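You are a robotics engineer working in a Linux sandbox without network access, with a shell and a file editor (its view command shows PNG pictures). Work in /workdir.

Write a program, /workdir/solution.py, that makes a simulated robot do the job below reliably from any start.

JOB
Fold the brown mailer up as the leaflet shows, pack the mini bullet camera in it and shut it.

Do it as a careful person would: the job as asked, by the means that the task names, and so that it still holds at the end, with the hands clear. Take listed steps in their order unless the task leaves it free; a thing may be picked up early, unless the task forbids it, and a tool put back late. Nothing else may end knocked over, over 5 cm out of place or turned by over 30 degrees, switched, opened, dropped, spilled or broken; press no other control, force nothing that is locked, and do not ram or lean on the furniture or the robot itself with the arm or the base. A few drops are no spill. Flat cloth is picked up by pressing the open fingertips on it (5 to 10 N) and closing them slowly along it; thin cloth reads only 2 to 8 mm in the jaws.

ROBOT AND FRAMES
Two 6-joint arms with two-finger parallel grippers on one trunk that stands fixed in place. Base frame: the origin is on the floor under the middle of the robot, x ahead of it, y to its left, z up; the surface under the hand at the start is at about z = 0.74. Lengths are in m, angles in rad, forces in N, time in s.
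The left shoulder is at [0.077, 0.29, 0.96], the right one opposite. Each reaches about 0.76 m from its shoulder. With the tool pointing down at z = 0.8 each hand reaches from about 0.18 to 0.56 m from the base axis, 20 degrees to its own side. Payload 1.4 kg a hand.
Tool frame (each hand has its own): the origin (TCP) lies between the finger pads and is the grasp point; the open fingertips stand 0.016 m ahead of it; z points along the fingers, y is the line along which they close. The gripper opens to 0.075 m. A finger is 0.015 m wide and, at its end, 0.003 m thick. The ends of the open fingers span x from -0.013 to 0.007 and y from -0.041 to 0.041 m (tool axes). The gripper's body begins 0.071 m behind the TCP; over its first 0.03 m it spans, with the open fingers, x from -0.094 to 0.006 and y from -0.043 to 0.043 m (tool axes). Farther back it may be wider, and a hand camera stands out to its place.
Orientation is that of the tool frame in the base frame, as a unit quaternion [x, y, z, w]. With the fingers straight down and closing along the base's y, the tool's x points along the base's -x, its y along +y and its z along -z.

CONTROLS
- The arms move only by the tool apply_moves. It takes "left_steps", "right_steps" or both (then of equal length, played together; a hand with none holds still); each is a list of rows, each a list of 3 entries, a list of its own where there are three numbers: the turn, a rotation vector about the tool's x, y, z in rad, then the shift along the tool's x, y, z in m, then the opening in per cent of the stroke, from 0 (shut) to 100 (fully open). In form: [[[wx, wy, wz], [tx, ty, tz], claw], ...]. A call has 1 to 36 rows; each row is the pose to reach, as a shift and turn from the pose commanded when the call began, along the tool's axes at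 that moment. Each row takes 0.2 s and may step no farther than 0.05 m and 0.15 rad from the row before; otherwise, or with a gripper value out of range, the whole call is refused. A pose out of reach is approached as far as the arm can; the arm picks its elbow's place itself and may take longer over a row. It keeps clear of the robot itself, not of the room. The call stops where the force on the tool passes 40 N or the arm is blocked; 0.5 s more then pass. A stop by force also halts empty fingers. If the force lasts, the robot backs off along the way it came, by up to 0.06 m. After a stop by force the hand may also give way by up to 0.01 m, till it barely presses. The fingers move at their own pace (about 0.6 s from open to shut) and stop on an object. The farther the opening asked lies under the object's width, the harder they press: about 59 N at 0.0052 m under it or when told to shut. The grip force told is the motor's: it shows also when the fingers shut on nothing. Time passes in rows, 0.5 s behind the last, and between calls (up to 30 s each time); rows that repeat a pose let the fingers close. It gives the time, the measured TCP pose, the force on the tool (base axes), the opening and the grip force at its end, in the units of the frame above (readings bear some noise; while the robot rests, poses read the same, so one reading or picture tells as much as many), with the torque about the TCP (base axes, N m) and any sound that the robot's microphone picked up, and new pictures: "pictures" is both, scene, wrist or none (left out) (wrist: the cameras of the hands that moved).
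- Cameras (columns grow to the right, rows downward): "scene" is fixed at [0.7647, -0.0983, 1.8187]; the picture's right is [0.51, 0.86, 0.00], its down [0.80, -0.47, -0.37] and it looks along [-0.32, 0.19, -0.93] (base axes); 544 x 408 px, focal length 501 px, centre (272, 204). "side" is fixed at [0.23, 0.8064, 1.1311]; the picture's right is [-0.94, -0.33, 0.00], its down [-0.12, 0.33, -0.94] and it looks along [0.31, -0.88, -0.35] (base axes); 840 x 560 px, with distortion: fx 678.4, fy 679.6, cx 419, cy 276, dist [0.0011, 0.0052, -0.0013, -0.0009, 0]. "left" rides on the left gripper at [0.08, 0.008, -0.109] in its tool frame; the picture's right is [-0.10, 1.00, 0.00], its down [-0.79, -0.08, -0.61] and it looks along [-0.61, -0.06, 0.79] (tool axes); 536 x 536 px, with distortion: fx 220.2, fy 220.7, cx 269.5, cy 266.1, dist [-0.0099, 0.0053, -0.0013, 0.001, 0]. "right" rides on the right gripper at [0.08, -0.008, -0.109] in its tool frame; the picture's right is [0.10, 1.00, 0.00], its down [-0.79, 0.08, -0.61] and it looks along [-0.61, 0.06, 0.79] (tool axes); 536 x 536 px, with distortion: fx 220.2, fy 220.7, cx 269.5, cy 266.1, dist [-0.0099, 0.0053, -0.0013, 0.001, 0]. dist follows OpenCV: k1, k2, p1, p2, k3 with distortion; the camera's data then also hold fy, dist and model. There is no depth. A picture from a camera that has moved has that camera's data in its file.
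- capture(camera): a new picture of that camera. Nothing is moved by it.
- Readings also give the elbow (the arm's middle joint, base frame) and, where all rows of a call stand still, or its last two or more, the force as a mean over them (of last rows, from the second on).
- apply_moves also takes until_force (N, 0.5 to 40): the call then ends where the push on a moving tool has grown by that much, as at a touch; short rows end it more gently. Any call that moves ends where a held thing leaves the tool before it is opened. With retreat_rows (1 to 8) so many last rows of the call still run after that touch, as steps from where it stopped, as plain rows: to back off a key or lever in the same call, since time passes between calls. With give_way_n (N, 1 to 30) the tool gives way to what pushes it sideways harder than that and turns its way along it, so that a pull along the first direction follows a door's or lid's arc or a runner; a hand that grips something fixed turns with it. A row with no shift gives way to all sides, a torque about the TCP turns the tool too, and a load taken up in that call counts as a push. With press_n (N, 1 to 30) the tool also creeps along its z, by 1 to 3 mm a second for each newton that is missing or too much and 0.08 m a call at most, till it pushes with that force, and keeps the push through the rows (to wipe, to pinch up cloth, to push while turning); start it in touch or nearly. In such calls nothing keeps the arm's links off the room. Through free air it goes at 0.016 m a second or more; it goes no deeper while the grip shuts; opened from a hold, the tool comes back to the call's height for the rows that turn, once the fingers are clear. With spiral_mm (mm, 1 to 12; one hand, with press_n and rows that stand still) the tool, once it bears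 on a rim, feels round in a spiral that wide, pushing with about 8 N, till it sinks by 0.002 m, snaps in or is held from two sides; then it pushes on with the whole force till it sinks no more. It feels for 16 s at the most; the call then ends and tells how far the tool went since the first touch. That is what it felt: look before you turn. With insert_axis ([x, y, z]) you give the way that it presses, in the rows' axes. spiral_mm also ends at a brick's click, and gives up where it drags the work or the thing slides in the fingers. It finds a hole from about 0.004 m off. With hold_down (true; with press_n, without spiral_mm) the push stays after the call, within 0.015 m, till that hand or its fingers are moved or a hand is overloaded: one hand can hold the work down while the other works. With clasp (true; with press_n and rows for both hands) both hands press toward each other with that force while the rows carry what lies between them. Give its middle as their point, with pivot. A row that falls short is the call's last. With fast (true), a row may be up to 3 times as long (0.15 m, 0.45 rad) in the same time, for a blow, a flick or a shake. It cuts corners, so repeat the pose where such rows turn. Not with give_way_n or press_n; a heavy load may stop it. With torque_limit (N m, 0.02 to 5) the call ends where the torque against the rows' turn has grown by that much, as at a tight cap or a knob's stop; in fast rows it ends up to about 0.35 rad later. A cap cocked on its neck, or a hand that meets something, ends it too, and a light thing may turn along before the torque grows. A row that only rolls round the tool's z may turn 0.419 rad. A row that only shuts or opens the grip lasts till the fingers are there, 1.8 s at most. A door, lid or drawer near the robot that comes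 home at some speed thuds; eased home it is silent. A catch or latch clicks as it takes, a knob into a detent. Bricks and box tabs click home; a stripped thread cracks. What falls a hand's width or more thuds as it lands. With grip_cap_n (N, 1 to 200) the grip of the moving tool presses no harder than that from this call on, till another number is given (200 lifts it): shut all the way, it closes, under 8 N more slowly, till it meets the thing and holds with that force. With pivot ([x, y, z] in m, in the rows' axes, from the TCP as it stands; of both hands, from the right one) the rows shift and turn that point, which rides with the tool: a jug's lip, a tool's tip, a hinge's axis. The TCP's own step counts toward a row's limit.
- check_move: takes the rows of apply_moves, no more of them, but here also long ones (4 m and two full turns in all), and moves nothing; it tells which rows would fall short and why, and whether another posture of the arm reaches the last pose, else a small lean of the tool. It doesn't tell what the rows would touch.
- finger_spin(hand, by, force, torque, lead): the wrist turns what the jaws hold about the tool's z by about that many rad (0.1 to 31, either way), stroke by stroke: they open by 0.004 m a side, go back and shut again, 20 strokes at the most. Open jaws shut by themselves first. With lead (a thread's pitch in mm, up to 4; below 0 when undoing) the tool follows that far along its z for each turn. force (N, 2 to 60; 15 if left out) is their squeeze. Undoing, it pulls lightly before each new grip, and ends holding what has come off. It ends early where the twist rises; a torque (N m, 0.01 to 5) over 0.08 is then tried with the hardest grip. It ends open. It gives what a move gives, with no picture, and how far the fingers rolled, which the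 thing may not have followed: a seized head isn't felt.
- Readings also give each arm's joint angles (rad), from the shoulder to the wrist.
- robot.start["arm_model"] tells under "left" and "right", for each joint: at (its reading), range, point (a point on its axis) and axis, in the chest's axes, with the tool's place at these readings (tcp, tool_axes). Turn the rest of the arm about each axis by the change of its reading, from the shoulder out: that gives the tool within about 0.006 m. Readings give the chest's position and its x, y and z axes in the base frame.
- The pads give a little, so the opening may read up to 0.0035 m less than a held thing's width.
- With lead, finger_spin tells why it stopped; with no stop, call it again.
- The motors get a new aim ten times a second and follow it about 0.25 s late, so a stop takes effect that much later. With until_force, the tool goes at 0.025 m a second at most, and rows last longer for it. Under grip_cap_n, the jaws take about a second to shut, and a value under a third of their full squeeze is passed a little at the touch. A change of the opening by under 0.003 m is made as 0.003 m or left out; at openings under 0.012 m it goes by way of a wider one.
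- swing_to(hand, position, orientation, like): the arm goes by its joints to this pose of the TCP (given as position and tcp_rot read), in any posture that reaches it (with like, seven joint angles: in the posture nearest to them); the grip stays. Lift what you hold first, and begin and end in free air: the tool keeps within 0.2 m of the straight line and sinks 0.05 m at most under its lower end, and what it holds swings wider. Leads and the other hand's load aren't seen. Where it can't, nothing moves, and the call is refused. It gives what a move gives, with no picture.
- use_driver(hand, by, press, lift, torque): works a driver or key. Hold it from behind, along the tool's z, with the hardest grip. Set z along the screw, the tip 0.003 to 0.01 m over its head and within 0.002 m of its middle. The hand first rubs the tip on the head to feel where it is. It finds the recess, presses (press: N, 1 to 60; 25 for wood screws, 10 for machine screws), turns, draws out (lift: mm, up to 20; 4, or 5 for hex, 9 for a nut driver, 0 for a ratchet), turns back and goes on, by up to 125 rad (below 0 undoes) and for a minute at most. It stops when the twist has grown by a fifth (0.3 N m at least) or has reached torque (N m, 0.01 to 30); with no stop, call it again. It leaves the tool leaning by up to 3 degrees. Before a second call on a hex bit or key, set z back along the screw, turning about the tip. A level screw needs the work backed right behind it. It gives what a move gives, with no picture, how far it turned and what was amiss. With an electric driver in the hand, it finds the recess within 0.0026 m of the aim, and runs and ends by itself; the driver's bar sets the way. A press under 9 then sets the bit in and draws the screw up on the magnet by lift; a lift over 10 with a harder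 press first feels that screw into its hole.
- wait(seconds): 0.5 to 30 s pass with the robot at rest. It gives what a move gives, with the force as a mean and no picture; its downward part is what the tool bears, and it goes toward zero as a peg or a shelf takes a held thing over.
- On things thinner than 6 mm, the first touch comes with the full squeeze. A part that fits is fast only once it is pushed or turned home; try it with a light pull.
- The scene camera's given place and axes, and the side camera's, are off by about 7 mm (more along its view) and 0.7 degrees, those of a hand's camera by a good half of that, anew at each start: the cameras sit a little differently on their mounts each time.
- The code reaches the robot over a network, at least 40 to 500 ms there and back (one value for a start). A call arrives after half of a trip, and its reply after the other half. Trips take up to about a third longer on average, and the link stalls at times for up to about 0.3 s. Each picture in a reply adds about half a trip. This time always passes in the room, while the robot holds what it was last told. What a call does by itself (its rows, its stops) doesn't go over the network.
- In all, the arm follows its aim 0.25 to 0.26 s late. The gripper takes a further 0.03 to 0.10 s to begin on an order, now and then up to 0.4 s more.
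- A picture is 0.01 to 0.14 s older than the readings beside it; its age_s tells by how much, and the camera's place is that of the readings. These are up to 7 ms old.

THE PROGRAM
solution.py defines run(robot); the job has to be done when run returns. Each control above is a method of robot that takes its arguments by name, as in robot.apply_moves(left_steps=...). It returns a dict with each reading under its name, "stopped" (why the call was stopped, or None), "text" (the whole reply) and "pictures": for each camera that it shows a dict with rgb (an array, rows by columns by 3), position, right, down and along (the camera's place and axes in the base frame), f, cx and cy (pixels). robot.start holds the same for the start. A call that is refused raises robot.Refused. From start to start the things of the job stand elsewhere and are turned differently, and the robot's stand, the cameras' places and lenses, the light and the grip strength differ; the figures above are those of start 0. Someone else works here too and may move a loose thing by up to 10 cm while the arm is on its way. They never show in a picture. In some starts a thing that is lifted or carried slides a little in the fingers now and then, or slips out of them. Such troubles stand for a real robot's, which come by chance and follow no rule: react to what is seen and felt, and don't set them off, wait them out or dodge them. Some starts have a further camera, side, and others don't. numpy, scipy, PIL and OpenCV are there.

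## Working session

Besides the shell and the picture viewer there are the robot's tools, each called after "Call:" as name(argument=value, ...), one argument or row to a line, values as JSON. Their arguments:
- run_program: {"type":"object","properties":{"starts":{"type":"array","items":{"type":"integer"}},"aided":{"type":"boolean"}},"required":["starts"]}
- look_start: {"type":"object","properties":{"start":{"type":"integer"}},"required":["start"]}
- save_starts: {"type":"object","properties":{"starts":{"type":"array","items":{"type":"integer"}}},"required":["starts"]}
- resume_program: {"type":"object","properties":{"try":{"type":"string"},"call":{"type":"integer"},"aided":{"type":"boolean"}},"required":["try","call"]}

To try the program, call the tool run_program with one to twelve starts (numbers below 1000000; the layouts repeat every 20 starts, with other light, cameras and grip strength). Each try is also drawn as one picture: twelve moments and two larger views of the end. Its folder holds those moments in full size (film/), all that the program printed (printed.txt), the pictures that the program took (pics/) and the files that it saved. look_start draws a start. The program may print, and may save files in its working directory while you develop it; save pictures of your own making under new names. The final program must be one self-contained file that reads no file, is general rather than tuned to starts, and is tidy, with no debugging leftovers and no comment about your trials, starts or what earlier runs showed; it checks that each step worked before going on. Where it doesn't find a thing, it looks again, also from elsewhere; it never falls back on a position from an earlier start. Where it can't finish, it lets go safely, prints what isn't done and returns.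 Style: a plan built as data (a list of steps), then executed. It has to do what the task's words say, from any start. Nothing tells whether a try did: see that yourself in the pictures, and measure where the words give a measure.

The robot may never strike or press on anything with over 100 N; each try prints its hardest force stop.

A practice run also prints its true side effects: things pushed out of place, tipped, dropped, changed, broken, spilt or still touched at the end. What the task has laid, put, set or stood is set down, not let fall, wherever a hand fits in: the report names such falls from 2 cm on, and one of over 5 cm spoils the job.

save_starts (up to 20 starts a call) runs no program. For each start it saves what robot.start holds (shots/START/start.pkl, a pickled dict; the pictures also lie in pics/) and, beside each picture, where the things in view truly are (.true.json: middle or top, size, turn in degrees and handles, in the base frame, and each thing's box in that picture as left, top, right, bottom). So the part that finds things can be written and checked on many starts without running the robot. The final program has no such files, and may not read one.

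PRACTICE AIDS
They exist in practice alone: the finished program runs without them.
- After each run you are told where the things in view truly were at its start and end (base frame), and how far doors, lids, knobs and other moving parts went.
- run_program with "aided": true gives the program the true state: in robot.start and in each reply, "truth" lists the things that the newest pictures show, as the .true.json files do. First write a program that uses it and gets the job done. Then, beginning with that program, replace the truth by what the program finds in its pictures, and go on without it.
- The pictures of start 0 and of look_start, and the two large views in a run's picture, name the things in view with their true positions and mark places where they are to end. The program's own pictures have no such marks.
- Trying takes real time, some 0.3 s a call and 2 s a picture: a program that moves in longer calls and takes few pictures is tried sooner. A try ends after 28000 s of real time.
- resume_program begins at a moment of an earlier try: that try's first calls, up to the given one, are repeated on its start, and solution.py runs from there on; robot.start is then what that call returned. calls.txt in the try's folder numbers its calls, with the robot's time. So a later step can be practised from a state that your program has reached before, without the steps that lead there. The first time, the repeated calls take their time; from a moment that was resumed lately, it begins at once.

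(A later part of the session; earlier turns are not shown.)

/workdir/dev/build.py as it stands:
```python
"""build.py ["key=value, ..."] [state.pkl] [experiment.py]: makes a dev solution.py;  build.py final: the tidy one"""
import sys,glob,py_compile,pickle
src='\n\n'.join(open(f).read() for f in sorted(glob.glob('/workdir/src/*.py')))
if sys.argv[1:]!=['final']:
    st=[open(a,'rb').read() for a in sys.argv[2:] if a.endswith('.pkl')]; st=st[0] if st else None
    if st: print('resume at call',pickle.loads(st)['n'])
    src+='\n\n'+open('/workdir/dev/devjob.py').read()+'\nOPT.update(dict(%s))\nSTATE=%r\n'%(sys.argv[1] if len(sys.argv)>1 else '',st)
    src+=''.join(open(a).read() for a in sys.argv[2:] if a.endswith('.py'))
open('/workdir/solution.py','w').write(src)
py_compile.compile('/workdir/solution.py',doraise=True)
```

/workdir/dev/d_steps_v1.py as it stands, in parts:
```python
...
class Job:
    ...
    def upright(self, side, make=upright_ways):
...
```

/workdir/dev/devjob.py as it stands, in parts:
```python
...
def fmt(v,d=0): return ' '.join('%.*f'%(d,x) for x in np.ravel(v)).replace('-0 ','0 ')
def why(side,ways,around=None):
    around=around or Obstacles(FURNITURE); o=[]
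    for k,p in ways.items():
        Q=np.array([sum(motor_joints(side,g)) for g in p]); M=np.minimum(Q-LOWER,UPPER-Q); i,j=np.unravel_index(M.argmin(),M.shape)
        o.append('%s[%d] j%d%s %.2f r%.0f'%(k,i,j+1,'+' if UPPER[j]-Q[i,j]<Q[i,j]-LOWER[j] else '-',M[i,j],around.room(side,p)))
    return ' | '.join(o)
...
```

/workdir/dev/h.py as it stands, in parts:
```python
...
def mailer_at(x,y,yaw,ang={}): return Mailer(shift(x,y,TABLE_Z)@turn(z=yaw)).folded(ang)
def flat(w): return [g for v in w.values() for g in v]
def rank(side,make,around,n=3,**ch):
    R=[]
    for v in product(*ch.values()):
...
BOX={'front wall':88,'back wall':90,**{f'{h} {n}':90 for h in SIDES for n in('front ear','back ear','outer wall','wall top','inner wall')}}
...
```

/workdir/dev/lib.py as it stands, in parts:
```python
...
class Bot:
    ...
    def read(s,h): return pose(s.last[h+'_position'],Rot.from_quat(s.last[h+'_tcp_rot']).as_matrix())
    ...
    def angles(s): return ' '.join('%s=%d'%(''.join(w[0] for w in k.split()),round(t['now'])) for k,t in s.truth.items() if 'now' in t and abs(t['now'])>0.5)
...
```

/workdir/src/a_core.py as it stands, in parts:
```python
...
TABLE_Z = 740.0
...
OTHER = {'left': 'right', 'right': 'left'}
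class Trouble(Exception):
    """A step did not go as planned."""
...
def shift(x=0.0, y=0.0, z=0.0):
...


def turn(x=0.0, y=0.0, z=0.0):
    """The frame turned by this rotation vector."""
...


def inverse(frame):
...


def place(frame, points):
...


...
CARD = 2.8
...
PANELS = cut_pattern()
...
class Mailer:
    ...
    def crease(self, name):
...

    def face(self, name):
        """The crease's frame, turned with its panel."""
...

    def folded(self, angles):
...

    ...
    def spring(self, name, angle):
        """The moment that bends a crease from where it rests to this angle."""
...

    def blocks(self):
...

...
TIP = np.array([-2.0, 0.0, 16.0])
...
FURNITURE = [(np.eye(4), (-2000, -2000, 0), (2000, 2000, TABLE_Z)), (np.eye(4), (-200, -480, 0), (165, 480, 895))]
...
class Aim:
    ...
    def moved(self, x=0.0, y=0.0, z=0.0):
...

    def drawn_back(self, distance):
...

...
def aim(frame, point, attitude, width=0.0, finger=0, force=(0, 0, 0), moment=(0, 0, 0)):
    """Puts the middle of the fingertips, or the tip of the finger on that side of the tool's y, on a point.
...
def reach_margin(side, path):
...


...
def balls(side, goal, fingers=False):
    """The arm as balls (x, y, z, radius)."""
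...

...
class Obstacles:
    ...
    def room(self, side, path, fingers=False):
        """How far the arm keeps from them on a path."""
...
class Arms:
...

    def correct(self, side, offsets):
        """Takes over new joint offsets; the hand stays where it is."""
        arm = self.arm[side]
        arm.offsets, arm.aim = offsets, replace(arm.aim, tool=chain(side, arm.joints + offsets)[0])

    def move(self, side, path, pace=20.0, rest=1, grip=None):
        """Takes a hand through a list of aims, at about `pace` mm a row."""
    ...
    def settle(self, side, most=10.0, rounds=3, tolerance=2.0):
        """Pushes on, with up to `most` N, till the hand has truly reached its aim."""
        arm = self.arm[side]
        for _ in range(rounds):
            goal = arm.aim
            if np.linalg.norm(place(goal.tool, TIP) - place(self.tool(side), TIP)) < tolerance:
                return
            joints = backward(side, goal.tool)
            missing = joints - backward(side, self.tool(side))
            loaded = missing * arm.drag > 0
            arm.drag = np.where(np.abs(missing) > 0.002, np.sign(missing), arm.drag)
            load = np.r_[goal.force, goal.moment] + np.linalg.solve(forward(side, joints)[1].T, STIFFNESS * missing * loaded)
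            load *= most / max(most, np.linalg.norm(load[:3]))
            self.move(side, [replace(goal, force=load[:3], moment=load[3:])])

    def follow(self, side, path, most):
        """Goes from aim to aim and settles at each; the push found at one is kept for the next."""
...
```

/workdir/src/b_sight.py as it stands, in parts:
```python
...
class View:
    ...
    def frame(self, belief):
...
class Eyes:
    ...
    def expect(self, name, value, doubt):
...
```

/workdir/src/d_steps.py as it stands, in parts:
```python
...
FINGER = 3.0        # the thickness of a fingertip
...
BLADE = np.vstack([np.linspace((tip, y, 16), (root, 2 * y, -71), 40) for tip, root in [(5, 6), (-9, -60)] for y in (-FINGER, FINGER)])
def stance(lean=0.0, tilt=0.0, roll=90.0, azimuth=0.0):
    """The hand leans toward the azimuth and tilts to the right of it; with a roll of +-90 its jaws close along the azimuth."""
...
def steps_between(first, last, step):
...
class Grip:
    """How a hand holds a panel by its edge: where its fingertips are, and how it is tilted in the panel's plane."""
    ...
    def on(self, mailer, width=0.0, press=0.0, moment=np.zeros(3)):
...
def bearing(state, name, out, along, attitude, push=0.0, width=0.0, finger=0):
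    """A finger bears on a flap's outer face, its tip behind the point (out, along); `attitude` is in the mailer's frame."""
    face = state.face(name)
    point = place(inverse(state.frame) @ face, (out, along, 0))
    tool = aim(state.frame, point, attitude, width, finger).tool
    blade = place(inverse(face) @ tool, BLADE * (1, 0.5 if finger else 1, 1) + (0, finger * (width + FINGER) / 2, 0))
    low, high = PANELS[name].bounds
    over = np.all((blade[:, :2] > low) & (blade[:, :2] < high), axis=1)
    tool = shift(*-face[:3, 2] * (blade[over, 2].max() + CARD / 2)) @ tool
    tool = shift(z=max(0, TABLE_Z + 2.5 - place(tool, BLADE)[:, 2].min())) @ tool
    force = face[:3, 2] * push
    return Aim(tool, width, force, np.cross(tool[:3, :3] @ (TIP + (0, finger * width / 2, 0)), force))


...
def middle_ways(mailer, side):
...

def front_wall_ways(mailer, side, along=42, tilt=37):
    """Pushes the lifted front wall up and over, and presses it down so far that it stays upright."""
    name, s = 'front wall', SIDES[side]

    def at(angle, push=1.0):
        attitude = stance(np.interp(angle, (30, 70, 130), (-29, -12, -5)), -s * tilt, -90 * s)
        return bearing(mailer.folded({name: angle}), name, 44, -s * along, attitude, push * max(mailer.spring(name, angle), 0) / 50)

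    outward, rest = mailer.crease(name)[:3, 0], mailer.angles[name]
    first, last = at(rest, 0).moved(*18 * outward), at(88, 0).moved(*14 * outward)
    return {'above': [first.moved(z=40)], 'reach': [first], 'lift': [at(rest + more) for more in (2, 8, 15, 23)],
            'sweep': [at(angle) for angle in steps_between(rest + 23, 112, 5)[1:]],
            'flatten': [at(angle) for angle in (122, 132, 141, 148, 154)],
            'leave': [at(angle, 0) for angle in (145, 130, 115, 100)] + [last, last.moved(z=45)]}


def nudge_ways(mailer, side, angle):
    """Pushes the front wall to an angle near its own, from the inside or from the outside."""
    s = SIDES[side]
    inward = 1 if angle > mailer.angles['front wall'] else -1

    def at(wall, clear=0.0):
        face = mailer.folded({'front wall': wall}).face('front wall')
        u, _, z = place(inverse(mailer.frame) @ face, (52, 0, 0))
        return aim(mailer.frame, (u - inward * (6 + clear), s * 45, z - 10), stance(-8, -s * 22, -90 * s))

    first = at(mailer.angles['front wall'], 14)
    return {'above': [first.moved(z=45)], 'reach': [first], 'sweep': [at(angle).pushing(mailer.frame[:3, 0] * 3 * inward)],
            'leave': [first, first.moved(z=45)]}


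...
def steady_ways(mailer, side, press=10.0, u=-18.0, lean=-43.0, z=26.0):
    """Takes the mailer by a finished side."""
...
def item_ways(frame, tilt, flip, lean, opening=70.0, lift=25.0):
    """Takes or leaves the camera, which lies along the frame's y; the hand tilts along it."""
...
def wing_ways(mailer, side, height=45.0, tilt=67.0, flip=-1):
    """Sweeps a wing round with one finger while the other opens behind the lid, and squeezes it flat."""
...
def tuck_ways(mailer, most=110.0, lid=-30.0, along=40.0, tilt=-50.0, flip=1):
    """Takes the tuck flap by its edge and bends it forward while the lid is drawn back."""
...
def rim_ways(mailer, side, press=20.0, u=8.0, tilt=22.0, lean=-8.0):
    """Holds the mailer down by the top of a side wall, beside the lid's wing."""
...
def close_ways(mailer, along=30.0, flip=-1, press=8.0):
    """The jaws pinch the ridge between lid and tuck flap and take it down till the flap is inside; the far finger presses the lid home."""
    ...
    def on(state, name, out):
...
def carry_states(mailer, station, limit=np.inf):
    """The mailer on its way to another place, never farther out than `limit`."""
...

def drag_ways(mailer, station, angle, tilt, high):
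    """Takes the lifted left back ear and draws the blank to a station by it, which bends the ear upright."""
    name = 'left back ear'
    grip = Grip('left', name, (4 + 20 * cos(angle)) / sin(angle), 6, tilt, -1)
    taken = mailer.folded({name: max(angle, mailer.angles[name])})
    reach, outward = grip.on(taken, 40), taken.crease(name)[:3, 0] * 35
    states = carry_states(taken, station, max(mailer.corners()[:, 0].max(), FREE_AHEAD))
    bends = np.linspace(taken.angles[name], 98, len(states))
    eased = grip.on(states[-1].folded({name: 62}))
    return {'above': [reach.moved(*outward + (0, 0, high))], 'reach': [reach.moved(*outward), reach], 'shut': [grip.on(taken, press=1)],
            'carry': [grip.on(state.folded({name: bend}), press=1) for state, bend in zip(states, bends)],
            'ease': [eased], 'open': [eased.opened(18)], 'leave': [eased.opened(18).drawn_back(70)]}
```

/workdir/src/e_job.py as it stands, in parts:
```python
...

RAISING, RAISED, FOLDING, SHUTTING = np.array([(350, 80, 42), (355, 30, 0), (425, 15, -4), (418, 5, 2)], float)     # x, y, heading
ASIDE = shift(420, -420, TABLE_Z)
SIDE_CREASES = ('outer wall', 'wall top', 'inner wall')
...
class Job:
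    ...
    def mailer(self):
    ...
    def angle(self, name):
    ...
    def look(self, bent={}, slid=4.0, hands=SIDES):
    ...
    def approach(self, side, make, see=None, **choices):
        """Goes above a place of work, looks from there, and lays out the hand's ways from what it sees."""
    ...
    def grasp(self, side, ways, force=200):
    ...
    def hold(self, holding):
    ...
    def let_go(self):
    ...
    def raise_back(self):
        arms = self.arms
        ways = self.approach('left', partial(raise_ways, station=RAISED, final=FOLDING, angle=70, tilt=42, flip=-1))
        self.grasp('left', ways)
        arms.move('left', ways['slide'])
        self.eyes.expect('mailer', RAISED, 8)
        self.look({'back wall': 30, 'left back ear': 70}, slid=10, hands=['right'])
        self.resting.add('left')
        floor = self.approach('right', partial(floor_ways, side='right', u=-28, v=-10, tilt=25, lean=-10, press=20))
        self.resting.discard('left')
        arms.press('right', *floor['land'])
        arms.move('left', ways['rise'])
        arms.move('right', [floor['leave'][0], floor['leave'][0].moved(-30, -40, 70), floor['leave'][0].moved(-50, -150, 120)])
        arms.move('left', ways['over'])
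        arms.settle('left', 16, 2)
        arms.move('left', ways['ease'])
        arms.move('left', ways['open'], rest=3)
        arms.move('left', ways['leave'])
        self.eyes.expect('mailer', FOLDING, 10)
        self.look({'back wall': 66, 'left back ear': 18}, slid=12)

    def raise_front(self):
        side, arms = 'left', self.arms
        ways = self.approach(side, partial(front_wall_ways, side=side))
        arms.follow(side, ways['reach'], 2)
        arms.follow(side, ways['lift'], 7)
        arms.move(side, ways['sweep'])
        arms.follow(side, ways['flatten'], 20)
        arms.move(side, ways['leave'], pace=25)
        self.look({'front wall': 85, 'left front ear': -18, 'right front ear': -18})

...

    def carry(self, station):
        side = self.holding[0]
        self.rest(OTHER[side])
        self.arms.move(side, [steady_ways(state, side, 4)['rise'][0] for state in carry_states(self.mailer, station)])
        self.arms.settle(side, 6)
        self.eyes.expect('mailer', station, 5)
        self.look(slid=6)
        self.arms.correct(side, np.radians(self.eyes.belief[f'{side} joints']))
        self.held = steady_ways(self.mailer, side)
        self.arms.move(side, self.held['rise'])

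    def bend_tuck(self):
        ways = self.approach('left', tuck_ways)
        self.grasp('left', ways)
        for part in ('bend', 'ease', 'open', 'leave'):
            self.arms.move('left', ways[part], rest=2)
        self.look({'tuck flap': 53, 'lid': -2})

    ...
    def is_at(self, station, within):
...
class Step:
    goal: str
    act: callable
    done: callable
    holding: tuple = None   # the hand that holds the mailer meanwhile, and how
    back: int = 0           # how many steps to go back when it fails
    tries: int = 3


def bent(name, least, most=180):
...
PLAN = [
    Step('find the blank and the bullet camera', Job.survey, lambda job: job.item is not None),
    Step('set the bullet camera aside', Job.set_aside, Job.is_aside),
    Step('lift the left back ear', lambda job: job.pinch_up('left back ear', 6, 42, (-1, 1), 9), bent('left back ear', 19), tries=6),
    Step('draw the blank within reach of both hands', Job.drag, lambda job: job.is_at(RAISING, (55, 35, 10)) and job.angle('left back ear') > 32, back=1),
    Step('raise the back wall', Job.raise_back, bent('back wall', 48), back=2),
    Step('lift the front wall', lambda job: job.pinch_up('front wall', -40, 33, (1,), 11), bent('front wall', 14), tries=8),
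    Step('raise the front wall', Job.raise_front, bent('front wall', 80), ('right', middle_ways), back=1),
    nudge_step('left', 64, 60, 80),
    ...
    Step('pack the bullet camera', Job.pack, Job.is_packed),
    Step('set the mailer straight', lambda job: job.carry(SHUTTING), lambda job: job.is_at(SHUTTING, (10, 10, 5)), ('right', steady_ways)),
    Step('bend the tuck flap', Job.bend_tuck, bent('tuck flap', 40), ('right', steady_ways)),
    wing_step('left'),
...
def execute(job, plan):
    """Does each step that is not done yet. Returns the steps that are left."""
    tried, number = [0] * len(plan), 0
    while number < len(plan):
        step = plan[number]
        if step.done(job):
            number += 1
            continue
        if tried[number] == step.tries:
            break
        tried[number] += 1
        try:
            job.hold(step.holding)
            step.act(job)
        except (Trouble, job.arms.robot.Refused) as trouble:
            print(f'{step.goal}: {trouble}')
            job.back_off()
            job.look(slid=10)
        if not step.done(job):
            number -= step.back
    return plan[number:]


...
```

Call:
resume_program(
  try="062_start0",
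  call=150,
  aided=true,
)

```text
start 0: the program ran to its end; ended at 508 s after 265 calls; force stops 1, the hardest at 40 N; side effects: none; picture: runs/064_start0/film.png
truly, at the start (base frame, m): brown mailer middle [0.401, 0.1, 0.741], turned -80.0 degrees; mini bullet camera middle [0.537, -0.235, 0.761], turned 145.0 degrees; brown mailer inside top [0.405, 0.101, 0.743], turned -80.0 degrees; brown mailer front wall middle [0.319, 0.086, 0.741], turned to 0.0 degrees (shut 90.0, open 0.0); brown mailer left front ear middle [0.301, 0.199, 0.741], turned to -0.0 degrees (shut 90.0, open 0.0); brown mailer left outer wall middle [0.38, 0.221, 0.741], turned to -0.0 degrees (shut 90.0, open 0.0); brown mailer right front ear middle [0.339, -0.025, 0.741], turned to -0.0 degrees (shut 90.0, open 0.0); brown mailer left wall top middle [0.375, 0.253, 0.741], turned to 0.0 degrees (shut 90.0, open 0.0); brown mailer back wall middle [0.483, 0.114, 0.741], turned to -0.0 degrees (shut 90.0, open 0.0); brown mailer left inner wall middle [0.369, 0.284, 0.741], turned to 0.0 degrees (shut 90.0, open 0.0); brown mailer right outer wall middle [0.421, -0.02, 0.741], turned to -0.0 degrees (shut 90.0, open 0.0); brown mailer left back ear middle [0.462, 0.226, 0.741], turned to 0.0 degrees (shut 90.0, open 0.0); brown mailer right wall top middle [0.427, -0.052, 0.741], turned to 0.0 degrees (shut 90.0, open 0.0); brown mailer right back ear middle [0.5, 0.002, 0.741], turned to 0.0 degrees (shut 90.0, open 0.0); brown mailer right inner wall middle [0.432, -0.084, 0.741], turned to 0.0 degrees (shut 90.0, open 0.0); brown mailer lid middle [0.563, 0.128, 0.741], turned to -0.0 degrees (shut 90.0, open 0.0)
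truly, at the end (base frame, m): brown mailer middle [0.439, 0.005, 0.741], turned -121.0 degrees; mini bullet camera middle [0.407, -0.411, 0.761], turned 0.0 degrees; brown mailer inside top [0.443, 0.003, 0.743], turned -121.0 degrees; brown mailer right lid wing middle [0.481, -0.14, 0.838], turned to 0.1 degrees (shut 90.0, open 0.0); brown mailer right inner wall middle [0.344, -0.156, 0.742], turned to -0.0 degrees (shut 90.0, open 0.0); brown mailer right back ear middle [0.44, -0.128, 0.766], turned to -0.0 degrees (shut 90.0, open 0.0); brown mailer right wall top middle [0.36, -0.129, 0.742], turned to -0.0 degrees (shut 90.0, open 0.0); brown mailer right outer wall middle [0.377, -0.101, 0.742], turned to 0.2 degrees (shut 90.0, open 0.0); brown mailer left front ear middle [0.456, 0.104, 0.773], turned to 79.8 degrees (shut 90.0, open 0.0); brown mailer right front ear middle [0.328, -0.061, 0.768], turned to -7.3 degrees (shut 90.0, open 0.0); brown mailer left inner wall middle [0.534, 0.165, 0.742], turned to -0.0 degrees (shut 90.0, open 0.0); brown mailer left wall top middle [0.518, 0.138, 0.742], turned to 0.7 degrees (shut 90.0, open 0.0); brown mailer left outer wall middle [0.501, 0.11, 0.742], turned to 0.0 degrees (shut 90.0, open 0.0); brown mailer tuck flap middle [0.567, -0.071, 0.904], turned to -0.0 degrees (shut 90.0, open 0.0); brown mailer front wall middle [0.388, 0.035, 0.77], turned to 79.4 degrees (shut 90.0, open 0.0); brown mailer lid middle [0.533, -0.051, 0.837], turned to -0.7 degrees (shut 90.0, open 0.0)
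truly, parts that move: brown mailer front wall turns from 90 (shut) to 0 (open) degrees: 0 at the start, 0 to 146.7 on the way, 79.4 at the end; brown mailer left front ear turns from 90 (shut) to 0 (open) degrees: -0 at the start, -27.9 to 150.9 on the way, 79.8 at the end; brown mailer left outer wall turns from 90 (shut) to 0 (open) degrees: -0 at the start, -0 to 0.3 on the way, 0 at the end; brown mailer right front ear turns from 90 (shut) to 0 (open) degrees: -0 at the start, -27.9 to 0.1 on the way, -7.3 at the end; brown mailer left wall top turns from 90 (shut) to 0 (open) degrees: 0 at the start, 0 to 1.1 on the way, 0.7 at the end; brown mailer back wall turns from 90 (shut) to 0 (open) degrees: -0 at the start, -0 to 60.6 on the way, 60.4 at the end; brown mailer left inner wall turns from 90 (shut) to 0 (open) degrees: 0 at the start, 0 to 0 on the way, -0 at the end; brown mailer right outer wall turns from 90 (shut) to 0 (open) degrees: -0 at the start, -0 to 0.3 on the way, 0.2 at the end
raise the front wall: the left arm was stopped: stopped in row 3 (right hand): the force on the tool passed its limit at 40 N (the readings are from after the stop); the commanded pose is now the measured one
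fold the left back ear in: the left arm cannot get there
fold the left back ear in: the left arm cannot get there
fold the left back ear in: the left arm cannot get there
left ['fold the left back ear in']
```

```bash
cd /workdir && cut -c1-150 runs/064_start0/dev.txt | head -90
```

```text
S6 #150 raise the front wall
  L0 #155 ssr q0.96 0s | fw=16 bw=60 lbe=22 llw=-3 @394 17 -9 | d 7 0 -0  
    #157 r tip 15 -19 88 err 1 1 -2 F -2 -3 -0 w0 g46 |  @394 17 -9
    #159 r tip 12 -8 10 err -2 0 -2 F 0 -1 2 w0 g45 |  @394 17 -9
    #161 r tip 14 -9 11 err 0 -1 -1 F 1 2 -1 w0 g45 |  @394 17 -9
    #163 r tip 14 -7 5 err 0 1 9 F -1 -2 4 w0 g45 |  @395 18 -9
    #165 r tip 9 -14 -2 err -5 -6 -4 F 1 2 24 w0 g46 |  @395 18 -9
  L1 #168 ssl q0.96 0s |  @395 18 -9 | d 7 -1 -0  
  L2 #172 ssl q0.92 0s |  @395 18 -9 | d 7 0 -0  
    #174 l tip -122 42 48 err -2 0 0 F 1 -1 -2 w0 g0 |  @395 18 -9
    #176 l tip -125 43 6 err -5 1 -2 F -2 1 4 w0 g0 |  @395 18 -9
    #178 l tip -121 43 7 err -1 1 -0 F -1 0 0 w0 g0 |  @395 18 -9
    #180 l tip -110 42 5 err -8 0 -2 F -8 3 8 w0 g0 |  @395 18 -9
    #182 l tip -109 43 5 err -7 1 -2 F -9 3 12 w0 g0 |  @395 18 -9
    #184 l tip -110 42 5 err -8 0 -2 F -11 7 16 w0 g0 |  @395 18 -9
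    #186 l tip -109 43 5 err -8 1 -2 F -15 9 18 w0 g0 |  @395 18 -9
    #188 l tip -109 43 6 err -8 1 -2 F -12 6 14 w0 g0 |  @395 18 -9
    #190 l tip -109 43 5 err -8 1 -2 F -13 7 16 w0 g0 |  @395 18 -9
    #192 l tip -109 42 6 err -9 0 -5 F -8 4 5 w0 g0 |  @395 18 -9
    #194 l tip -109 43 6 err -9 1 -5 F -11 4 14 w0 g0 |  @395 18 -9
    #196 l tip -109 43 6 err -9 1 -5 F -10 3 13 w0 g0 |  @395 18 -9
    #198 l tip -107 43 12 err -10 1 -6 F -8 -1 -1 w0 g0 | fw=21 @395 18 -9
    #200 l tip -106 43 14 err -10 1 -5 F -8 1 -0 w0 g0 |  @395 18 -9
    #202 l tip -105 42 15 err -8 0 -4 F -7 2 -2 w0 g0 | fw=23 @395 18 -9
    #204 l tip -90 43 38 err -47 1 -6 F -13 1 7 w0 g0 | fw=52 @395 18 -9
    #206 l tip -93 43 35 err -57 1 -7 F -13 0 6 w0 g0 | fw=48 @395 18 -9
    #208 l tip -70 52 35 err -34 10 -7 F -11 1 5 w0 g0 |  @410 12 -17
    #210 l tip -52 52 37 err -16 10 -5 F -9 5 7 w0 g0 |  @421 5 -21
    #212 l tip -52 53 36 err -22 11 -3 F -16 6 11 w0 g0 |  @421 5 -21
    #214 l tip -46 56 26 err -17 14 -13 F -12 5 6 w0 g0 | fw=34 @430 -1 -26
   stop #215: stopped in row 3 (right hand): the force on the tool passed its limit at 40 N (the readings are from
    #217 r tip 26 -34 -6 err 12 -25 -9 F 2 -3 34 w0 g0 | fw=26 @437 -6 -29
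   TROUBLE #217 Trouble('the left arm was stopped: stopped in row 3 (right hand): the force on the tool passed its limit at 40 N (the readings are fro
    #219 l tip -38 82 69 err 5 -2 2 F 0 0 -2 w20 g0 |  @437 -6 -29
    #223 r tip 4 -31 84 err -9 -5 -13 F -1 1 -2 w0 g0 |  @431 1 -29
  L3 #229 sslr q0.88 5s |  @431 1 -29 | d 6 0 -1  
S5 #229 lift the front wall
S6 #229 raise the front wall
  L4 #233 ssr q0.94 0s |  @431 1 -29 | d 6 0 -1  
    #235 r tip 13 -21 87 err -1 -2 -3 F -2 -4 0 w0 g21 |  @431 1 -29
    #237 r tip 12 -13 7 err -2 -5 -4 F -1 -3 1 w0 g22 |  @431 1 -29
    #239 r tip 13 -7 11 err -1 1 -1 F 0 1 -2 w0 g21 |  @431 1 -29
    #241 r tip 14 -5 6 err 0 3 9 F 0 -2 6 w0 g21 |  @432 2 -30
    #243 r tip 10 -16 -5 err -4 -8 -8 F 0 1 23 w0 g22 |  @432 2 -30
  L5 #246 ssl q0.90 0s |  @432 2 -30 | d 6 0 0  
  L6 #251 ssl q0.94 0s |  @432 2 -30 | d 7 0 0  
    #253 l tip -122 42 45 err -3 0 -3 F -2 0 -2 w0 g0 |  @432 2 -30
    #255 l tip -121 42 6 err -3 0 -2 F 0 0 1 w0 g0 |  @432 2 -30
    #257 l tip -119 42 7 err -1 0 -1 F -2 -1 2 w0 g0 |  @432 2 -30
    #259 l tip -104 43 6 err -4 1 -2 F -3 1 1 w0 g0 |  @432 2 -30
    #261 l tip -104 43 5 err -4 1 -2 F -7 3 5 w0 g0 |  @432 2 -30
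    #263 l tip -104 43 6 err -4 1 -2 F -5 4 8 w0 g0 |  @432 2 -30
    #265 l tip -101 42 11 err -3 0 -3 F -3 1 -1 w0 g0 | fw=30 @432 2 -30
    #267 l tip -101 41 11 err -3 -1 -3 F -4 2 -2 w0 g0 |  @432 2 -30
    #269 l tip -100 42 14 err -1 0 -0 F -3 0 -1 w0 g0 | fw=34 @432 2 -30
    #271 l tip -96 41 20 err 0 -1 0 F -3 2 -2 w0 g0 | fw=42 @432 2 -30
    #273 l tip -88 42 28 err 3 0 2 F -6 1 -0 w0 g0 | fw=53 @432 2 -30
    #275 l tip -88 42 29 err 4 0 2 F 0 1 -4 w0 g0 |  @432 2 -30
    #277 l tip -89 42 28 err 2 0 1 F -1 0 -3 w0 g0 |  @432 2 -30
    #279 l tip -50 42 44 err -7 0 -0 F -5 1 2 w0 g0 | fw=98 @432 2 -30
    #281 l tip -46 42 43 err -10 0 1 F -7 0 2 w0 g0 | fw=104 @432 2 -30
    #283 l tip -39 42 41 err -3 0 -1 F -7 0 3 w0 g0 | fw=115 @432 2 -30
    #285 l tip -38 42 41 err -2 0 -1 F -2 1 2 w0 g0 |  @432 2 -30
    #287 l tip -30 42 36 err -1 0 -2 F -7 1 5 w0 g0 | fw=130 @432 2 -30
    #289 l tip -30 42 37 err 0 0 -2 F -2 0 1 w0 g0 |  @432 2 -30
    #291 l tip -28 42 34 err -4 0 0 F -7 -1 4 w0 g0 | fw=135 @432 2 -30
    #293 l tip -27 41 35 err -3 -1 0 F -2 1 3 w0 g0 | lfe=-2 rfe=-2 @432 2 -30
    #295 l tip -27 42 34 err -3 0 -1 F -1 1 4 w0 g0 | lfe=-4 rfe=-4 @432 2 -30
    #297 l tip -25 41 33 err -5 -1 2 F -4 2 6 w0 g0 | fw=139 lfe=-8 rfe=-8 @432 2 -30
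    #299 l tip -25 41 32 err -5 -1 2 F -6 1 8 w0 g0 | lfe=-11 rfe=-11 @432 2 -30
    #301 l tip -24 42 31 err -4 0 1 F -9 0 7 w0 g0 | fw=141 lfe=-14 rfe=-14 @432 2 -30
    #303 l tip -23 41 30 err -6 -1 4 F -9 2 9 w0 g0 | lfe=-17 rfe=-17 @432 2 -30
    #305 l tip -22 41 29 err -4 -1 3 F -5 2 11 w0 g0 | fw=145 lfe=-24 rfe=-24 @432 2 -30
    #307 l tip -21 42 28 err -4 0 2 F -5 3 10 w0 g0 | lfe=-28 rfe=-28 @432 2 -30
    #309 l tip -75 43 85 err -1 1 -5 F 0 0 -1 w0 g0 | fw=86 lfe=-11 rfe=-11 @432 2 -30
  L7 #313 sslr q0.91 1s |  @432 2 -30 | d 6 -1 0  
S7 #313 set the front wall between 60 and 80 degrees
  L8 #320 ssr q0.89 0s |  @432 2 -30 | d 6 -1 0  
  L9 #328 ssl q0.91 0s |  @434 3 -30 | d 7 -1 0  
  L10 #333 ssl q0.89 0s |  @434 3 -30 | d 7 -1 0  
  L11 #341 sslr q0.88 1s | fw=69 lfe=-7 rfe=-7 @434 3 -29 | d 7 -1 -1  
S8 #341 fold the left front ear in
  L12 #345 ssl q0.93 0s |  @434 3 -29 | d 6 -1 -1  
  L13 #356 sslr q0.86 1s | fw=86 lfe=4 @435 2 -30 | d 7 -1 -1  
  L14 #360 ssl q0.91 0s |  @435 2 -30 | d 7 -1 -1  
  L15 #370 sslr q0.87 1s | fw=79 lfe=80 @435 2 -30 | d 7 -1 -1  
S9 #370 fold the left back ear in
   TROUBLE #370 Trouble('the left arm cannot get there')
  L16 #379 sslr q0.90 0s |  @435 2 -30 | d 6 -2 -1  
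  L17 #383 ssr q0.94 0s |  @435 2 -30 | d 6 -2 -1  
```

```bash
cd /workdir && python3 - <<'E'
p='src/d_steps.py'; s=open(p).read()
a=s.index("def front_wall_ways"); b=s.index("def nudge_ways")
s=s[:a]+'''def front_wall_ways(mailer, along=42, tilt=37):
    """One finger scoops the lifted front wall up and over, and presses it down so far that it stays upright."""
    name = 'front wall'

    def at(angle, push=1.0):
        lean, width, out = (np.interp(angle, (30, 70, 130), keys) for keys in ((-29, -12, -5), (46, 36, 26), (50, 45, 44)))
        force = push * max(mailer.spring(name, angle), 0) / 46
        return bearing(mailer.folded({name: angle}), name, out, -along, stance(lean, -tilt, -90), force, width, -1)

    outward, rest = mailer.crease(name)[:3, 0], mailer.angles[name]
    first, last = at(rest, 0).moved(*18 * outward), at(88, 0).moved(*10 * outward)
    return {'above': [first.moved(z=40)], 'reach': [first], 'lift': [at(angle) for angle in steps_between(rest, max(rest, 60), 4)],
            'sweep': [at(angle) for angle in steps_between(max(rest, 60), 112, 6)],
            'flatten': [at(angle) for angle in (122, 132, 141, 149, 156)],
            'leave': [at(angle, 0) for angle in (145, 130, 115, 100)] + [last, last.moved(z=45)]}


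'''+s[b:]
a=s.index("    blade = place(inverse(face) @ tool"); b=s.index("    force = face[:3, 2] * push\n")
s=s[:a]+'''    blade = BLADE * (1, 0.5 if finger else 1, 1) + (0, finger * (width + FINGER) / 2, 0)
    own, (low, high) = place(inverse(face) @ tool, blade), PANELS[name].bounds
    over = np.all((own[:, :2] > low) & (own[:, :2] < high), axis=1)
    tool = shift(*-face[:3, 2] * (own[over, 2].max() + CARD / 2)) @ tool
    tool = shift(z=max(0, TABLE_Z + 4 - place(tool, blade)[:, 2].min())) @ tool
'''+s[b:]
open(p,'w').write(s)
p='src/e_job.py'; s=open(p).read()
s=s.replace("""        ways = self.approach(side, partial(front_wall_ways, side=side))
        arms.follow(side, ways['reach'], 2)
        arms.follow(side, ways['lift'], 7)
""","""        ways = self.approach(side, front_wall_ways)
        arms.follow(side, ways['reach'], 2)
        arms.move(side, ways['lift'], pace=10)
        if arms.miss(side) > 20:
            raise Trouble('the finger is caught')
""")
open(p,'w').write(s)
p='src/a_core.py'; s=open(p).read()
s=s.replace('''    def correct(self, side, offsets):''','''    def miss(self, side):
        """How far the fingertips are from their aim."""
        return np.linalg.norm(place(self.arm[side].aim.tool, TIP) - place(self.tool(side), TIP))

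    def correct(self, side, offsets):''')
s=s.replace("if np.linalg.norm(place(goal.tool, TIP) - place(self.tool(side), TIP)) < tolerance:","if self.miss(side) < tolerance:")
open(p,'w').write(s)
E
cat > /tmp/t4.py <<'E'
exec(open('/workdir/dev/h.py').read())
m=mailer_at(402,17,-10,{'front wall':16,'back wall':60})
w=front_wall_ways(m); I=inverse(m.frame)
for k in ('reach','lift','sweep','flatten'):
    for g in w[k][::2]: print(k,fmt(place(I@g.tool,TIP-(0,g.width/2,0)),1),'A',fmt(place(I@g.tool,TIP+(0,g.width/2,0))),fmt(I[:3,:3]@g.force,1))
h=middle_ways(m,'right')['land'][0]
print(why('left',w,Obstacles(FURNITURE,balls('right',h,True))))
print(Obstacles([],balls('right',h,True)).room('left',flat(w),True))
E
python3 /tmp/t4.py;  python3 dev/build.py "oracle=True,last=6,peek=(6,),split=4,cams=('side',)" runs/062_start0/state_6_150.pkl
```

```text
reach -122.4 42.0 9.1 A -82 42 31 0.0 0.0 0.0
lift -104.4 42.0 9.1 A -64 42 31 0.0 0.0 0.0
lift -102.8 42.0 14.8 A -63 42 37 0.4 -0.0 1.0
lift -99.4 42.0 22.6 A -59 42 44 1.1 -0.0 1.8
lift -95.1 42.0 28.2 A -56 42 46 2.1 -0.0 2.5
lift -89.8 42.0 33.4 A -51 42 49 2.6 -0.0 2.4
lift -84.3 42.0 37.4 A -47 42 50 2.9 -0.0 2.0
sweep -81.0 42.0 39.2 A -44 42 50 3.0 -0.0 1.8
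sweep -71.2 42.0 43.1 A -36 42 50 3.3 -0.0 1.1
sweep -61.0 42.0 45.7 A -28 42 52 3.5 -0.0 0.4
sweep -52.8 42.0 46.0 A -21 42 51 3.5 -0.0 -0.3
sweep -44.6 42.0 44.9 A -15 42 49 3.4 -0.0 -1.0
flatten -34.0 42.0 40.9 A -7 42 44 3.0 -0.0 -1.9
flatten -22.9 42.0 32.9 A 3 42 35 2.2 -0.0 -2.7
flatten -16.0 42.0 24.2 A 10 42 26 1.4 -0.0 -3.2
above[0] j3+ 0.31 r39 | reach[0] j3+ 0.28 r39 | lift[0] j3+ 0.35 r39 | sweep[0] j3+ 0.68 r19 | flatten[4] j6- 0.81 r4 | leave[0] j6- 0.82 r8
4.105424659018361
resume at call 150
```

Call:
resume_program(
  try="062_start0",
  call=150,
  aided=true,
)

```text
start 0: the program ran to its end; ended at 330 s after 97 calls; force stops 0; side effects: none; picture: runs/065_start0/film.png
truly, at the start (base frame, m): brown mailer middle [0.401, 0.1, 0.741], turned -80.0 degrees; mini bullet camera middle [0.537, -0.235, 0.761], turned 145.0 degrees; brown mailer inside top [0.405, 0.101, 0.743], turned -80.0 degrees; brown mailer front wall middle [0.319, 0.086, 0.741], turned to 0.0 degrees (shut 90.0, open 0.0); brown mailer left front ear middle [0.301, 0.199, 0.741], turned to -0.0 degrees (shut 90.0, open 0.0); brown mailer left outer wall middle [0.38, 0.221, 0.741], turned to -0.0 degrees (shut 90.0, open 0.0); brown mailer right front ear middle [0.339, -0.025, 0.741], turned to -0.0 degrees (shut 90.0, open 0.0); brown mailer left wall top middle [0.375, 0.253, 0.741], turned to 0.0 degrees (shut 90.0, open 0.0); brown mailer back wall middle [0.483, 0.114, 0.741], turned to -0.0 degrees (shut 90.0, open 0.0); brown mailer left inner wall middle [0.369, 0.284, 0.741], turned to 0.0 degrees (shut 90.0, open 0.0); brown mailer right outer wall middle [0.421, -0.02, 0.741], turned to -0.0 degrees (shut 90.0, open 0.0); brown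 mailer left back ear middle [0.462, 0.226, 0.741], turned to 0.0 degrees (shut 90.0, open 0.0); brown mailer right wall top middle [0.427, -0.052, 0.741], turned to 0.0 degrees (shut 90.0, open 0.0); brown mailer right back ear middle [0.5, 0.002, 0.741], turned to 0.0 degrees (shut 90.0, open 0.0); brown mailer right inner wall middle [0.432, -0.084, 0.741], turned to 0.0 degrees (shut 90.0, open 0.0); brown mailer lid middle [0.563, 0.128, 0.741], turned to -0.0 degrees (shut 90.0, open 0.0)
truly, at the end (base frame, m): brown mailer middle [0.396, 0.018, 0.741], turned -99.0 degrees; mini bullet camera middle [0.407, -0.411, 0.761], turned 0.0 degrees; brown mailer inside top [0.4, 0.017, 0.743], turned -99.0 degrees; brown mailer left inner wall middle [0.426, 0.202, 0.742], turned to -0.0 degrees (shut 90.0, open 0.0); brown mailer right inner wall middle [0.365, -0.167, 0.742], turned to -0.0 degrees (shut 90.0, open 0.0); brown mailer left front ear middle [0.355, 0.139, 0.769], turned to -10.3 degrees (shut 90.0, open 0.0); brown mailer left wall top middle [0.421, 0.17, 0.742], turned to 1.0 degrees (shut 90.0, open 0.0); brown mailer right wall top middle [0.37, -0.135, 0.742], turned to -0.0 degrees (shut 90.0, open 0.0); brown mailer left outer wall middle [0.416, 0.138, 0.741], turned to -0.0 degrees (shut 90.0, open 0.0); brown mailer right lid wing middle [0.488, -0.102, 0.837], turned to 0.1 degrees (shut 90.0, open 0.0); brown mailer right back ear middle [0.444, -0.106, 0.765], turned to -0.0 degrees (shut 90.0, open 0.0); brown mailer right front ear middle [0.318, -0.084, 0.769], turned to -10.3 degrees (shut 90.0, open 0.0); brown mailer right outer wall middle [0.376, -0.103, 0.742], turned to 0.0 degrees (shut 90.0, open 0.0); brown mailer left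 back ear middle [0.473, 0.118, 0.77], turned to 22.3 degrees (shut 90.0, open 0.0); brown mailer left lid wing middle [0.523, 0.101, 0.836], turned to -3.2 degrees (shut 90.0, open 0.0); brown mailer front wall middle [0.34, 0.027, 0.77], turned to 85.6 degrees (shut 90.0, open 0.0)
truly, parts that move: brown mailer front wall turns from 90 (shut) to 0 (open) degrees: 0 at the start, 0 to 146.4 on the way, 85.6 at the end; brown mailer left front ear turns from 90 (shut) to 0 (open) degrees: -0 at the start, -27.3 to 1.3 on the way, -10.3 at the end; brown mailer left outer wall turns from 90 (shut) to 0 (open) degrees: -0 at the start, -0 to 0.3 on the way, -0 at the end; brown mailer right front ear turns from 90 (shut) to 0 (open) degrees: -0 at the start, -27.3 to 0.1 on the way, -10.3 at the end; brown mailer left wall top turns from 90 (shut) to 0 (open) degrees: 0 at the start, 0 to 1.1 on the way, 1 at the end; brown mailer back wall turns from 90 (shut) to 0 (open) degrees: -0 at the start, -0 to 59.7 on the way, 59.7 at the end; brown mailer left inner wall turns from 90 (shut) to 0 (open) degrees: 0 at the start, 0 to 0 on the way, -0 at the end; brown mailer right outer wall turns from 90 (shut) to 0 (open) degrees: -0 at the start, -0 to 0.1 on the way, 0 at the end
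left []
```

```bash
cd /workdir && cut -c1-150 runs/065_start0/dev.txt | tail -n +8 | head -60
```

```text
  L1 #173 ssl q0.95 0s |  @395 18 -9 | d 7 -1 -0  
  L2 #181 ssl q0.93 0s |  @395 18 -9 | d 7 0 -0  
    #183 l tip -105 43 60 err -2 1 0 F -2 0 3 w48 g0 |  @395 18 -9
    #185 l tip -105 42 18 err -3 0 -2 F 0 1 1 w48 g0 |  @395 18 -9
    #187 l tip -102 42 21 err 1 0 1 F 1 -1 -1 w48 g0 |  @395 18 -9
    #189 l tip -82 41 29 err 0 -1 1 F -2 0 -4 w45 g1 | fw=25 @395 18 -9
    #191 l tip -74 41 39 err 0 -1 1 F -3 -1 -4 w45 g2 | fw=38 @395 18 -9
    #193 l tip -70 41 42 err -4 -1 -2 F -6 0 -2 w39 g2 | fw=48 @395 18 -9
    #195 l tip -67 41 44 err -4 -1 -1 F -6 0 -2 w39 g2 | fw=51 @395 18 -9
    #197 l tip -58 41 48 err -9 -1 -0 F -8 1 2 w36 g2 | fw=64 @395 18 -9
    #199 l tip -40 42 47 err -7 0 -1 F -8 0 1 w31 g2 | fw=84 @395 18 -9
    #201 l tip -38 42 43 err -12 0 -3 F -7 0 2 w28 g2 | fw=88 @395 18 -9
    #203 l tip -37 42 38 err -16 0 -5 F -6 -1 2 w28 g2 | fw=90 @395 18 -9
    #205 l tip -34 42 38 err -14 0 -5 F -8 0 1 w28 g2 | fw=94 @395 18 -9
    #207 l tip -27 43 38 err -7 1 -4 F -4 -1 -1 w28 g3 | fw=105 @395 18 -9
    #209 l tip -21 42 35 err -6 0 -3 F -7 0 1 w26 g2 | fw=119 @395 18 -9
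    #211 l tip -20 43 36 err -5 1 -3 F -6 0 0 w26 g2 |  @396 18 -9
    #213 l tip -16 44 36 err -1 2 -2 F -5 0 -0 w26 g2 | fw=125 @396 18 -9
    #215 l tip -9 44 34 err 1 2 -0 F -8 1 4 w26 g2 | fw=136 lfe=-2 rfe=-2 @396 18 -9
    #217 l tip -9 44 34 err 1 2 0 F -2 0 3 w26 g2 |  @396 18 -9
    #219 l tip -8 44 33 err -2 2 3 F -8 0 6 w26 g3 | fw=138 lfe=-6 rfe=-6 @396 18 -9
    #221 l tip -6 44 31 err 0 2 1 F -9 2 7 w26 g3 | fw=141 lfe=-13 rfe=-13 @396 18 -9
    #223 l tip -6 44 30 err 0 2 1 F -5 3 10 w26 g2 | lfe=-15 rfe=-15 @396 18 -9
    #225 l tip -5 43 30 err -2 1 4 F -8 4 10 w26 g3 | fw=143 lfe=-19 rfe=-19 @396 18 -9
    #227 l tip -5 43 29 err -2 1 3 F -8 3 14 w26 g3 | fw=145 lfe=-24 rfe=-24 @396 18 -9
    #229 l tip -4 41 28 err -1 -1 3 F -10 5 15 w26 g3 | lfe=-27 rfe=-27 @396 18 -9
    #231 l tip -37 42 46 err -4 0 -2 F 3 0 -0 w31 g0 | fw=91 lfe=-10 rfe=-10 @396 18 -9
    #233 l tip -51 42 93 err 0 0 -1 F -2 1 -1 w34 g0 | fw=86 @396 18 -9
  L3 #237 sslr q0.91 2s |  @396 18 -9 | d 6 -1 -1  
END []
    #239 l tip -61 73 129 err -1 0 -3 F 0 -1 -2 w54 g0 |  @396 18 -9
    #244 r tip 11 -26 97 err -2 -2 -0 F -2 0 -1 w0 g13 |  @396 18 -9
```

```bash
cd /workdir && cat > /tmp/t5.py <<'E'
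exec(open('/workdir/dev/h.py').read())
def E(side,ways,other=None):
    p=flat(ways); return min(reach_margin(side,p)/.15,Obstacles(FURNITURE,*([balls(OTHER[side],other,True)] if other else [])).room(side,p)/15+.6)
def allsteps(x,y,yaw):
    a=mailer_at(x,y,yaw,BOX); b=a.folded({'tuck flap':53,'lid':-2}); c=b.folded({'left lid wing':87,'right lid wing':87})
    o={}
    o['pack']=E('right',item_ways(a.frame@shift(2,0,CARD)@turn(z=-8),25,1,-10,56,90))
    h=steady_ways(a,'right'); o['hr']=E('right',h); o['tuck']=E('left',tuck_ways(a),h['level'][0]); o['wl']=E('left',wing_ways(b,'left'),h['level'][0])
    h=steady_ways(a,'left'); o['hl']=E('left',h); o['wr']=E('right',wing_ways(b,'right'),h['level'][0])
    h=rim_ways(c,'right'); o['rim']=E('right',h); o['close']=E('left',close_ways(c),h['land'][0])
    return o
for p in [(418,5,2),(400,5,2),(380,5,2),(436,5,2),(450,5,2),(418,25,2),(418,-15,2),(418,45,2),(418,-35,2),(418,5,-4),(418,5,-10),(418,5,8),(418,5,14)]:
    print(p,' '.join('%s %.1f'%kv for kv in allsteps(*p).items() if kv[1]<1))
A={'back wall':60,'left back ear':22}
def carry_ways(mailer, station, grip):
    reach = grip.on(mailer, 40)
    states = carry_states(mailer, station)
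    opened = grip.on(states[-1], 30)
    return {'above': [reach.drawn_back(50)], 'reach': [reach], 'shut': [grip.on(mailer)], 'carry': [grip.on(s, press=2) for s in states], 'open': [opened], 'leave': [opened.drawn_back(55)]}
for name,ang,out,tl in [('left back ear',A,27,(42,30,55,15)),('front wall',{**A,'front wall':75},32,(0,20,-20,35,-35)),('left outer wall',BOX,26,(0,20,-20,43,-43))]:
  for p in [(418,5,-25),(418,5,20),(330,5,0),(500,5,0),(418,100,0),(418,-90,0),(480,-60,-20),(350,70,20)]:
    m=mailer_at(*p,ang)
    print(name,p,rank('left',lambda t,f,al:carry_ways(m,np.array([418,8,0.]),Grip('left',name,out,al,t,f)),Obstacles(FURNITURE+m.blocks()[:0]),2,t=tl,f=(1,-1),al=(0,)))
E
python3 /tmp/t5.py
```

```text
(418, 5, 2) tuck 0.8
(400, 5, 2) tuck 0.7
(380, 5, 2) hr 0.6 tuck 0.6 hl 0.2
(436, 5, 2) tuck 0.9
(450, 5, 2) tuck 0.9
(418, 25, 2) 
(418, -15, 2) tuck 0.3
(418, 45, 2) 
(418, -35, 2) tuck -0.1 wr 0.7
(418, 5, -4) 
(418, 5, -10) wl -1.3
(418, 5, 8) tuck -0.2 wr 0.1
(418, 5, 14) tuck -1.2 wr -2.8
left back ear (418, 5, -25) [(-1.3, -0.19, -8, (15, -1, 0)), (-1.5, -0.22, 30, (30, -1, 0))]
left back ear (418, 5, 20) [(3.2, 0.48, 59, (42, -1, 0)), (2.0, 0.6, 30, (30, -1, 0))]
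left back ear (330, 5, 0) [(3.2, 0.48, 59, (42, -1, 0)), (2.0, 0.6, 30, (30, -1, 0))]
left back ear (500, 5, 0) [(2.0, 0.42, 30, (30, -1, 0)), (-0.5, 0.4, -8, (15, -1, 0))]
left back ear (418, 100, 0) [(2.0, 0.46, 30, (30, -1, 0)), (1.8, 0.26, 59, (42, -1, 0))]
left back ear (418, -90, 0) [(3.2, 0.48, 59, (42, -1, 0)), (2.0, 0.6, 30, (30, -1, 0))]
left back ear (480, -60, -20) [(-1.1, -0.16, 34, (42, 1, 0)), (-1.1, -0.16, 59, (42, -1, 0))]
left back ear (350, 70, 20) [(3.2, 0.48, 59, (42, -1, 0)), (2.0, 0.6, 30, (30, -1, 0))]
front wall (418, 5, -25) [(5.2, 0.78, 87, (0, 1, 0)), (4.8, 0.72, 96, (20, 1, 0))]
front wall (418, 5, 20) [(5.8, 0.97, 87, (20, 1, 0)), (4.4, 0.72, 65, (35, 1, 0))]
front wall (330, 5, 0) [(1.1, 0.78, 16, (0, 1, 0)), (1.1, 0.75, 16, (20, 1, 0))]
front wall (500, 5, 0) [(6.4, 0.97, 96, (20, 1, 0)), (4.6, 0.69, 96, (0, 1, 0))]
front wall (418, 100, 0) [(5.2, 0.78, 96, (0, 1, 0)), (4.8, 0.72, 96, (20, 1, 0))]
front wall (418, -90, 0) [(6.4, 0.97, 96, (20, 1, 0)), (4.4, 0.72, 65, (35, 1, 0))]
front wall (480, -60, -20) [(5.7, 0.86, 96, (20, 1, 0)), (5.0, 0.75, 96, (0, 1, 0))]
front wall (350, 70, 20) [(2.7, 0.77, 40, (0, 1, 0)), (1.5, 0.22, 57, (-20, 1, 0))]
left outer wall (418, 5, -25) [(5.5, 1.02, 83, (-20, -1, 0)), (2.4, 0.68, 35, (-43, -1, 0))]
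left outer wall (418, 5, 20) [(4.0, 0.92, 61, (-20, -1, 0)), (3.2, 0.49, 112, (0, -1, 0))]
left outer wall (330, 5, 0) [(3.2, 0.49, 52, (0, -1, 0)), (-0.0, 0.84, 0, (-20, -1, 0))]
left outer wall (500, 5, 0) [(5.5, 0.89, 83, (-20, -1, 0)), (2.4, 0.68, 35, (-43, -1, 0))]
left outer wall (418, 100, 0) [(5.5, 0.97, 83, (-20, -1, 0)), (3.2, 0.49, 112, (0, -1, 0))]
left outer wall (418, -90, 0) [(5.5, 0.86, 83, (-20, -1, 0)), (2.4, 0.68, 35, (-43, -1, 0))]
left outer wall (480, -60, -20) [(5.0, 0.74, 83, (-20, -1, 0)), (2.4, 0.68, 35, (-43, -1, 0))]
left outer wall (350, 70, 20) [(3.1, 0.49, 46, (0, -1, 0)), (-0.2, 0.69, -2, (-20, -1, 0))]
```

```bash
cd /workdir && python3 - <<'E'
p='src/d_steps.py'; s=open(p).read()
s=s.replace("force = push * max(mailer.spring(name, angle), 0) / 46\n        return bearing(mailer.folded({name: angle}), name, out, -along","force = push * max(mailer.spring(name, angle), 0) / 34\n        return bearing(mailer.folded({name: angle}), name, out, -along")
s=s.replace('''def drag_ways(''','''def carry_ways(mailer, station, panel, tilt, flip):
    """Takes the mailer by the edge of a raised panel and slides it to a station."""
    grip = Grip('left', panel, 28, 0, tilt, flip)
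    states = carry_states(mailer, station)
    reach, opened = grip.on(mailer, 36), grip.on(states[-1], 30)
    return {'above': [reach.drawn_back(55)], 'reach': [reach], 'shut': [grip.on(mailer)],
            'carry': [grip.on(state, press=2) for state in states], 'open': [opened], 'leave': [opened.drawn_back(55)]}


def drag_ways(''')
open(p,'w').write(s)
p='src/e_job.py'; s=open(p).read()
s=s.replace("RAISING, RAISED, FOLDING, SHUTTING = np.array([(350, 80, 42), (355, 30, 0), (425, 15, -4), (418, 5, 2)], float)","RAISING, RAISED, BENCH = np.array([(350, 80, 42), (355, 30, 0), (425, 20, -2)], float)")
s=s.replace("final=FOLDING,","final=BENCH + (10, -2, 5),").replace("self.eyes.expect('mailer', FOLDING, 10)","self.eyes.expect('mailer', BENCH, 10)")
a=s.index("    def carry(self, station):"); b=s.index("    def bend_tuck")
s=s[:a]+'''    def set_straight(self, within):
        """Slides the mailer back to where both hands reach all of it, by the firmest handle that it has."""
        for _ in range(2):
            if self.is_at(BENCH, within):
                return
            self.let_go()
            panel = next((name for name in ('left outer wall', 'front wall') if self.angle(name) > 50), 'left back ear')
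            make = partial(carry_ways, station=BENCH, panel=panel)
            ways = self.approach('left', make, tilt=(0, -20, 20, 42, 30), flip=(1, -1))
            self.grasp('left', ways)
            self.arms.move('left', ways['carry'])
            self.arms.settle('left', 4)
            self.arms.move('left', ways['open'], rest=3)
            self.arms.move('left', ways['leave'])
            self.eyes.expect('mailer', BENCH, 8)
            self.look(slid=10)

'''+s[b:]
s=s.replace("""    back: int = 0 ""","""    within: tuple = (25, 22, 6)     # how near the bench the mailer has to be for it
    back: int = 0 """)
s=s.replace("""    Step('set the mailer straight', lambda job: job.carry(SHUTTING), lambda job: job.is_at(SHUTTING, (10, 10, 5)), ('right', steady_ways)),
""","")
s=s.replace("lambda job: job.item is not None),","lambda job: job.item is not None, within=ANYWHERE),")
s=s.replace("Job.set_aside, Job.is_aside),","Job.set_aside, Job.is_aside, within=ANYWHERE),")
s=s.replace("bent('left back ear', 19), tries=6),","bent('left back ear', 19), within=ANYWHERE, tries=6),")
s=s.replace("job.angle('left back ear') > 32, back=1),","job.angle('left back ear') > 32,\n         within=ANYWHERE, back=1),")
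s=s.replace("bent('back wall', 48), back=2),","bent('back wall', 48), within=ANYWHERE, back=2),")
s=s.replace("bent('front wall', 14), tries=8),","bent('front wall', 14), within=NEAR, tries=8),")
s=s.replace("('right', middle_ways), back=1),","('right', middle_ways), NEAR, back=1),")
s=s.replace("ASIDE = shift(","ANYWHERE, NEAR, CLOSE_BY = np.inf, (40, 45, 20), (25, 22, 7)     # how far from the bench the mailer may be\nASIDE = shift(")
s=s.replace("within: tuple = (25, 22, 6)     # how near the bench the mailer has to be for it","within: tuple = CLOSE_BY")
s=s.replace("""            job.hold(step.holding)
""","""            job.set_straight(step.within)
            job.hold(step.holding)
""")
open(p,'w').write(s)
E
python3 dev/dry.py 0 14; python3 dev/build.py "oracle=True"
```

```text
0 [] rows 2020 pics 138 4s | S14:0.86/4 S16:0.98/5
14 [] rows 2038 pics 138 4s | S14:0.86/4 S16:0.98/5
```

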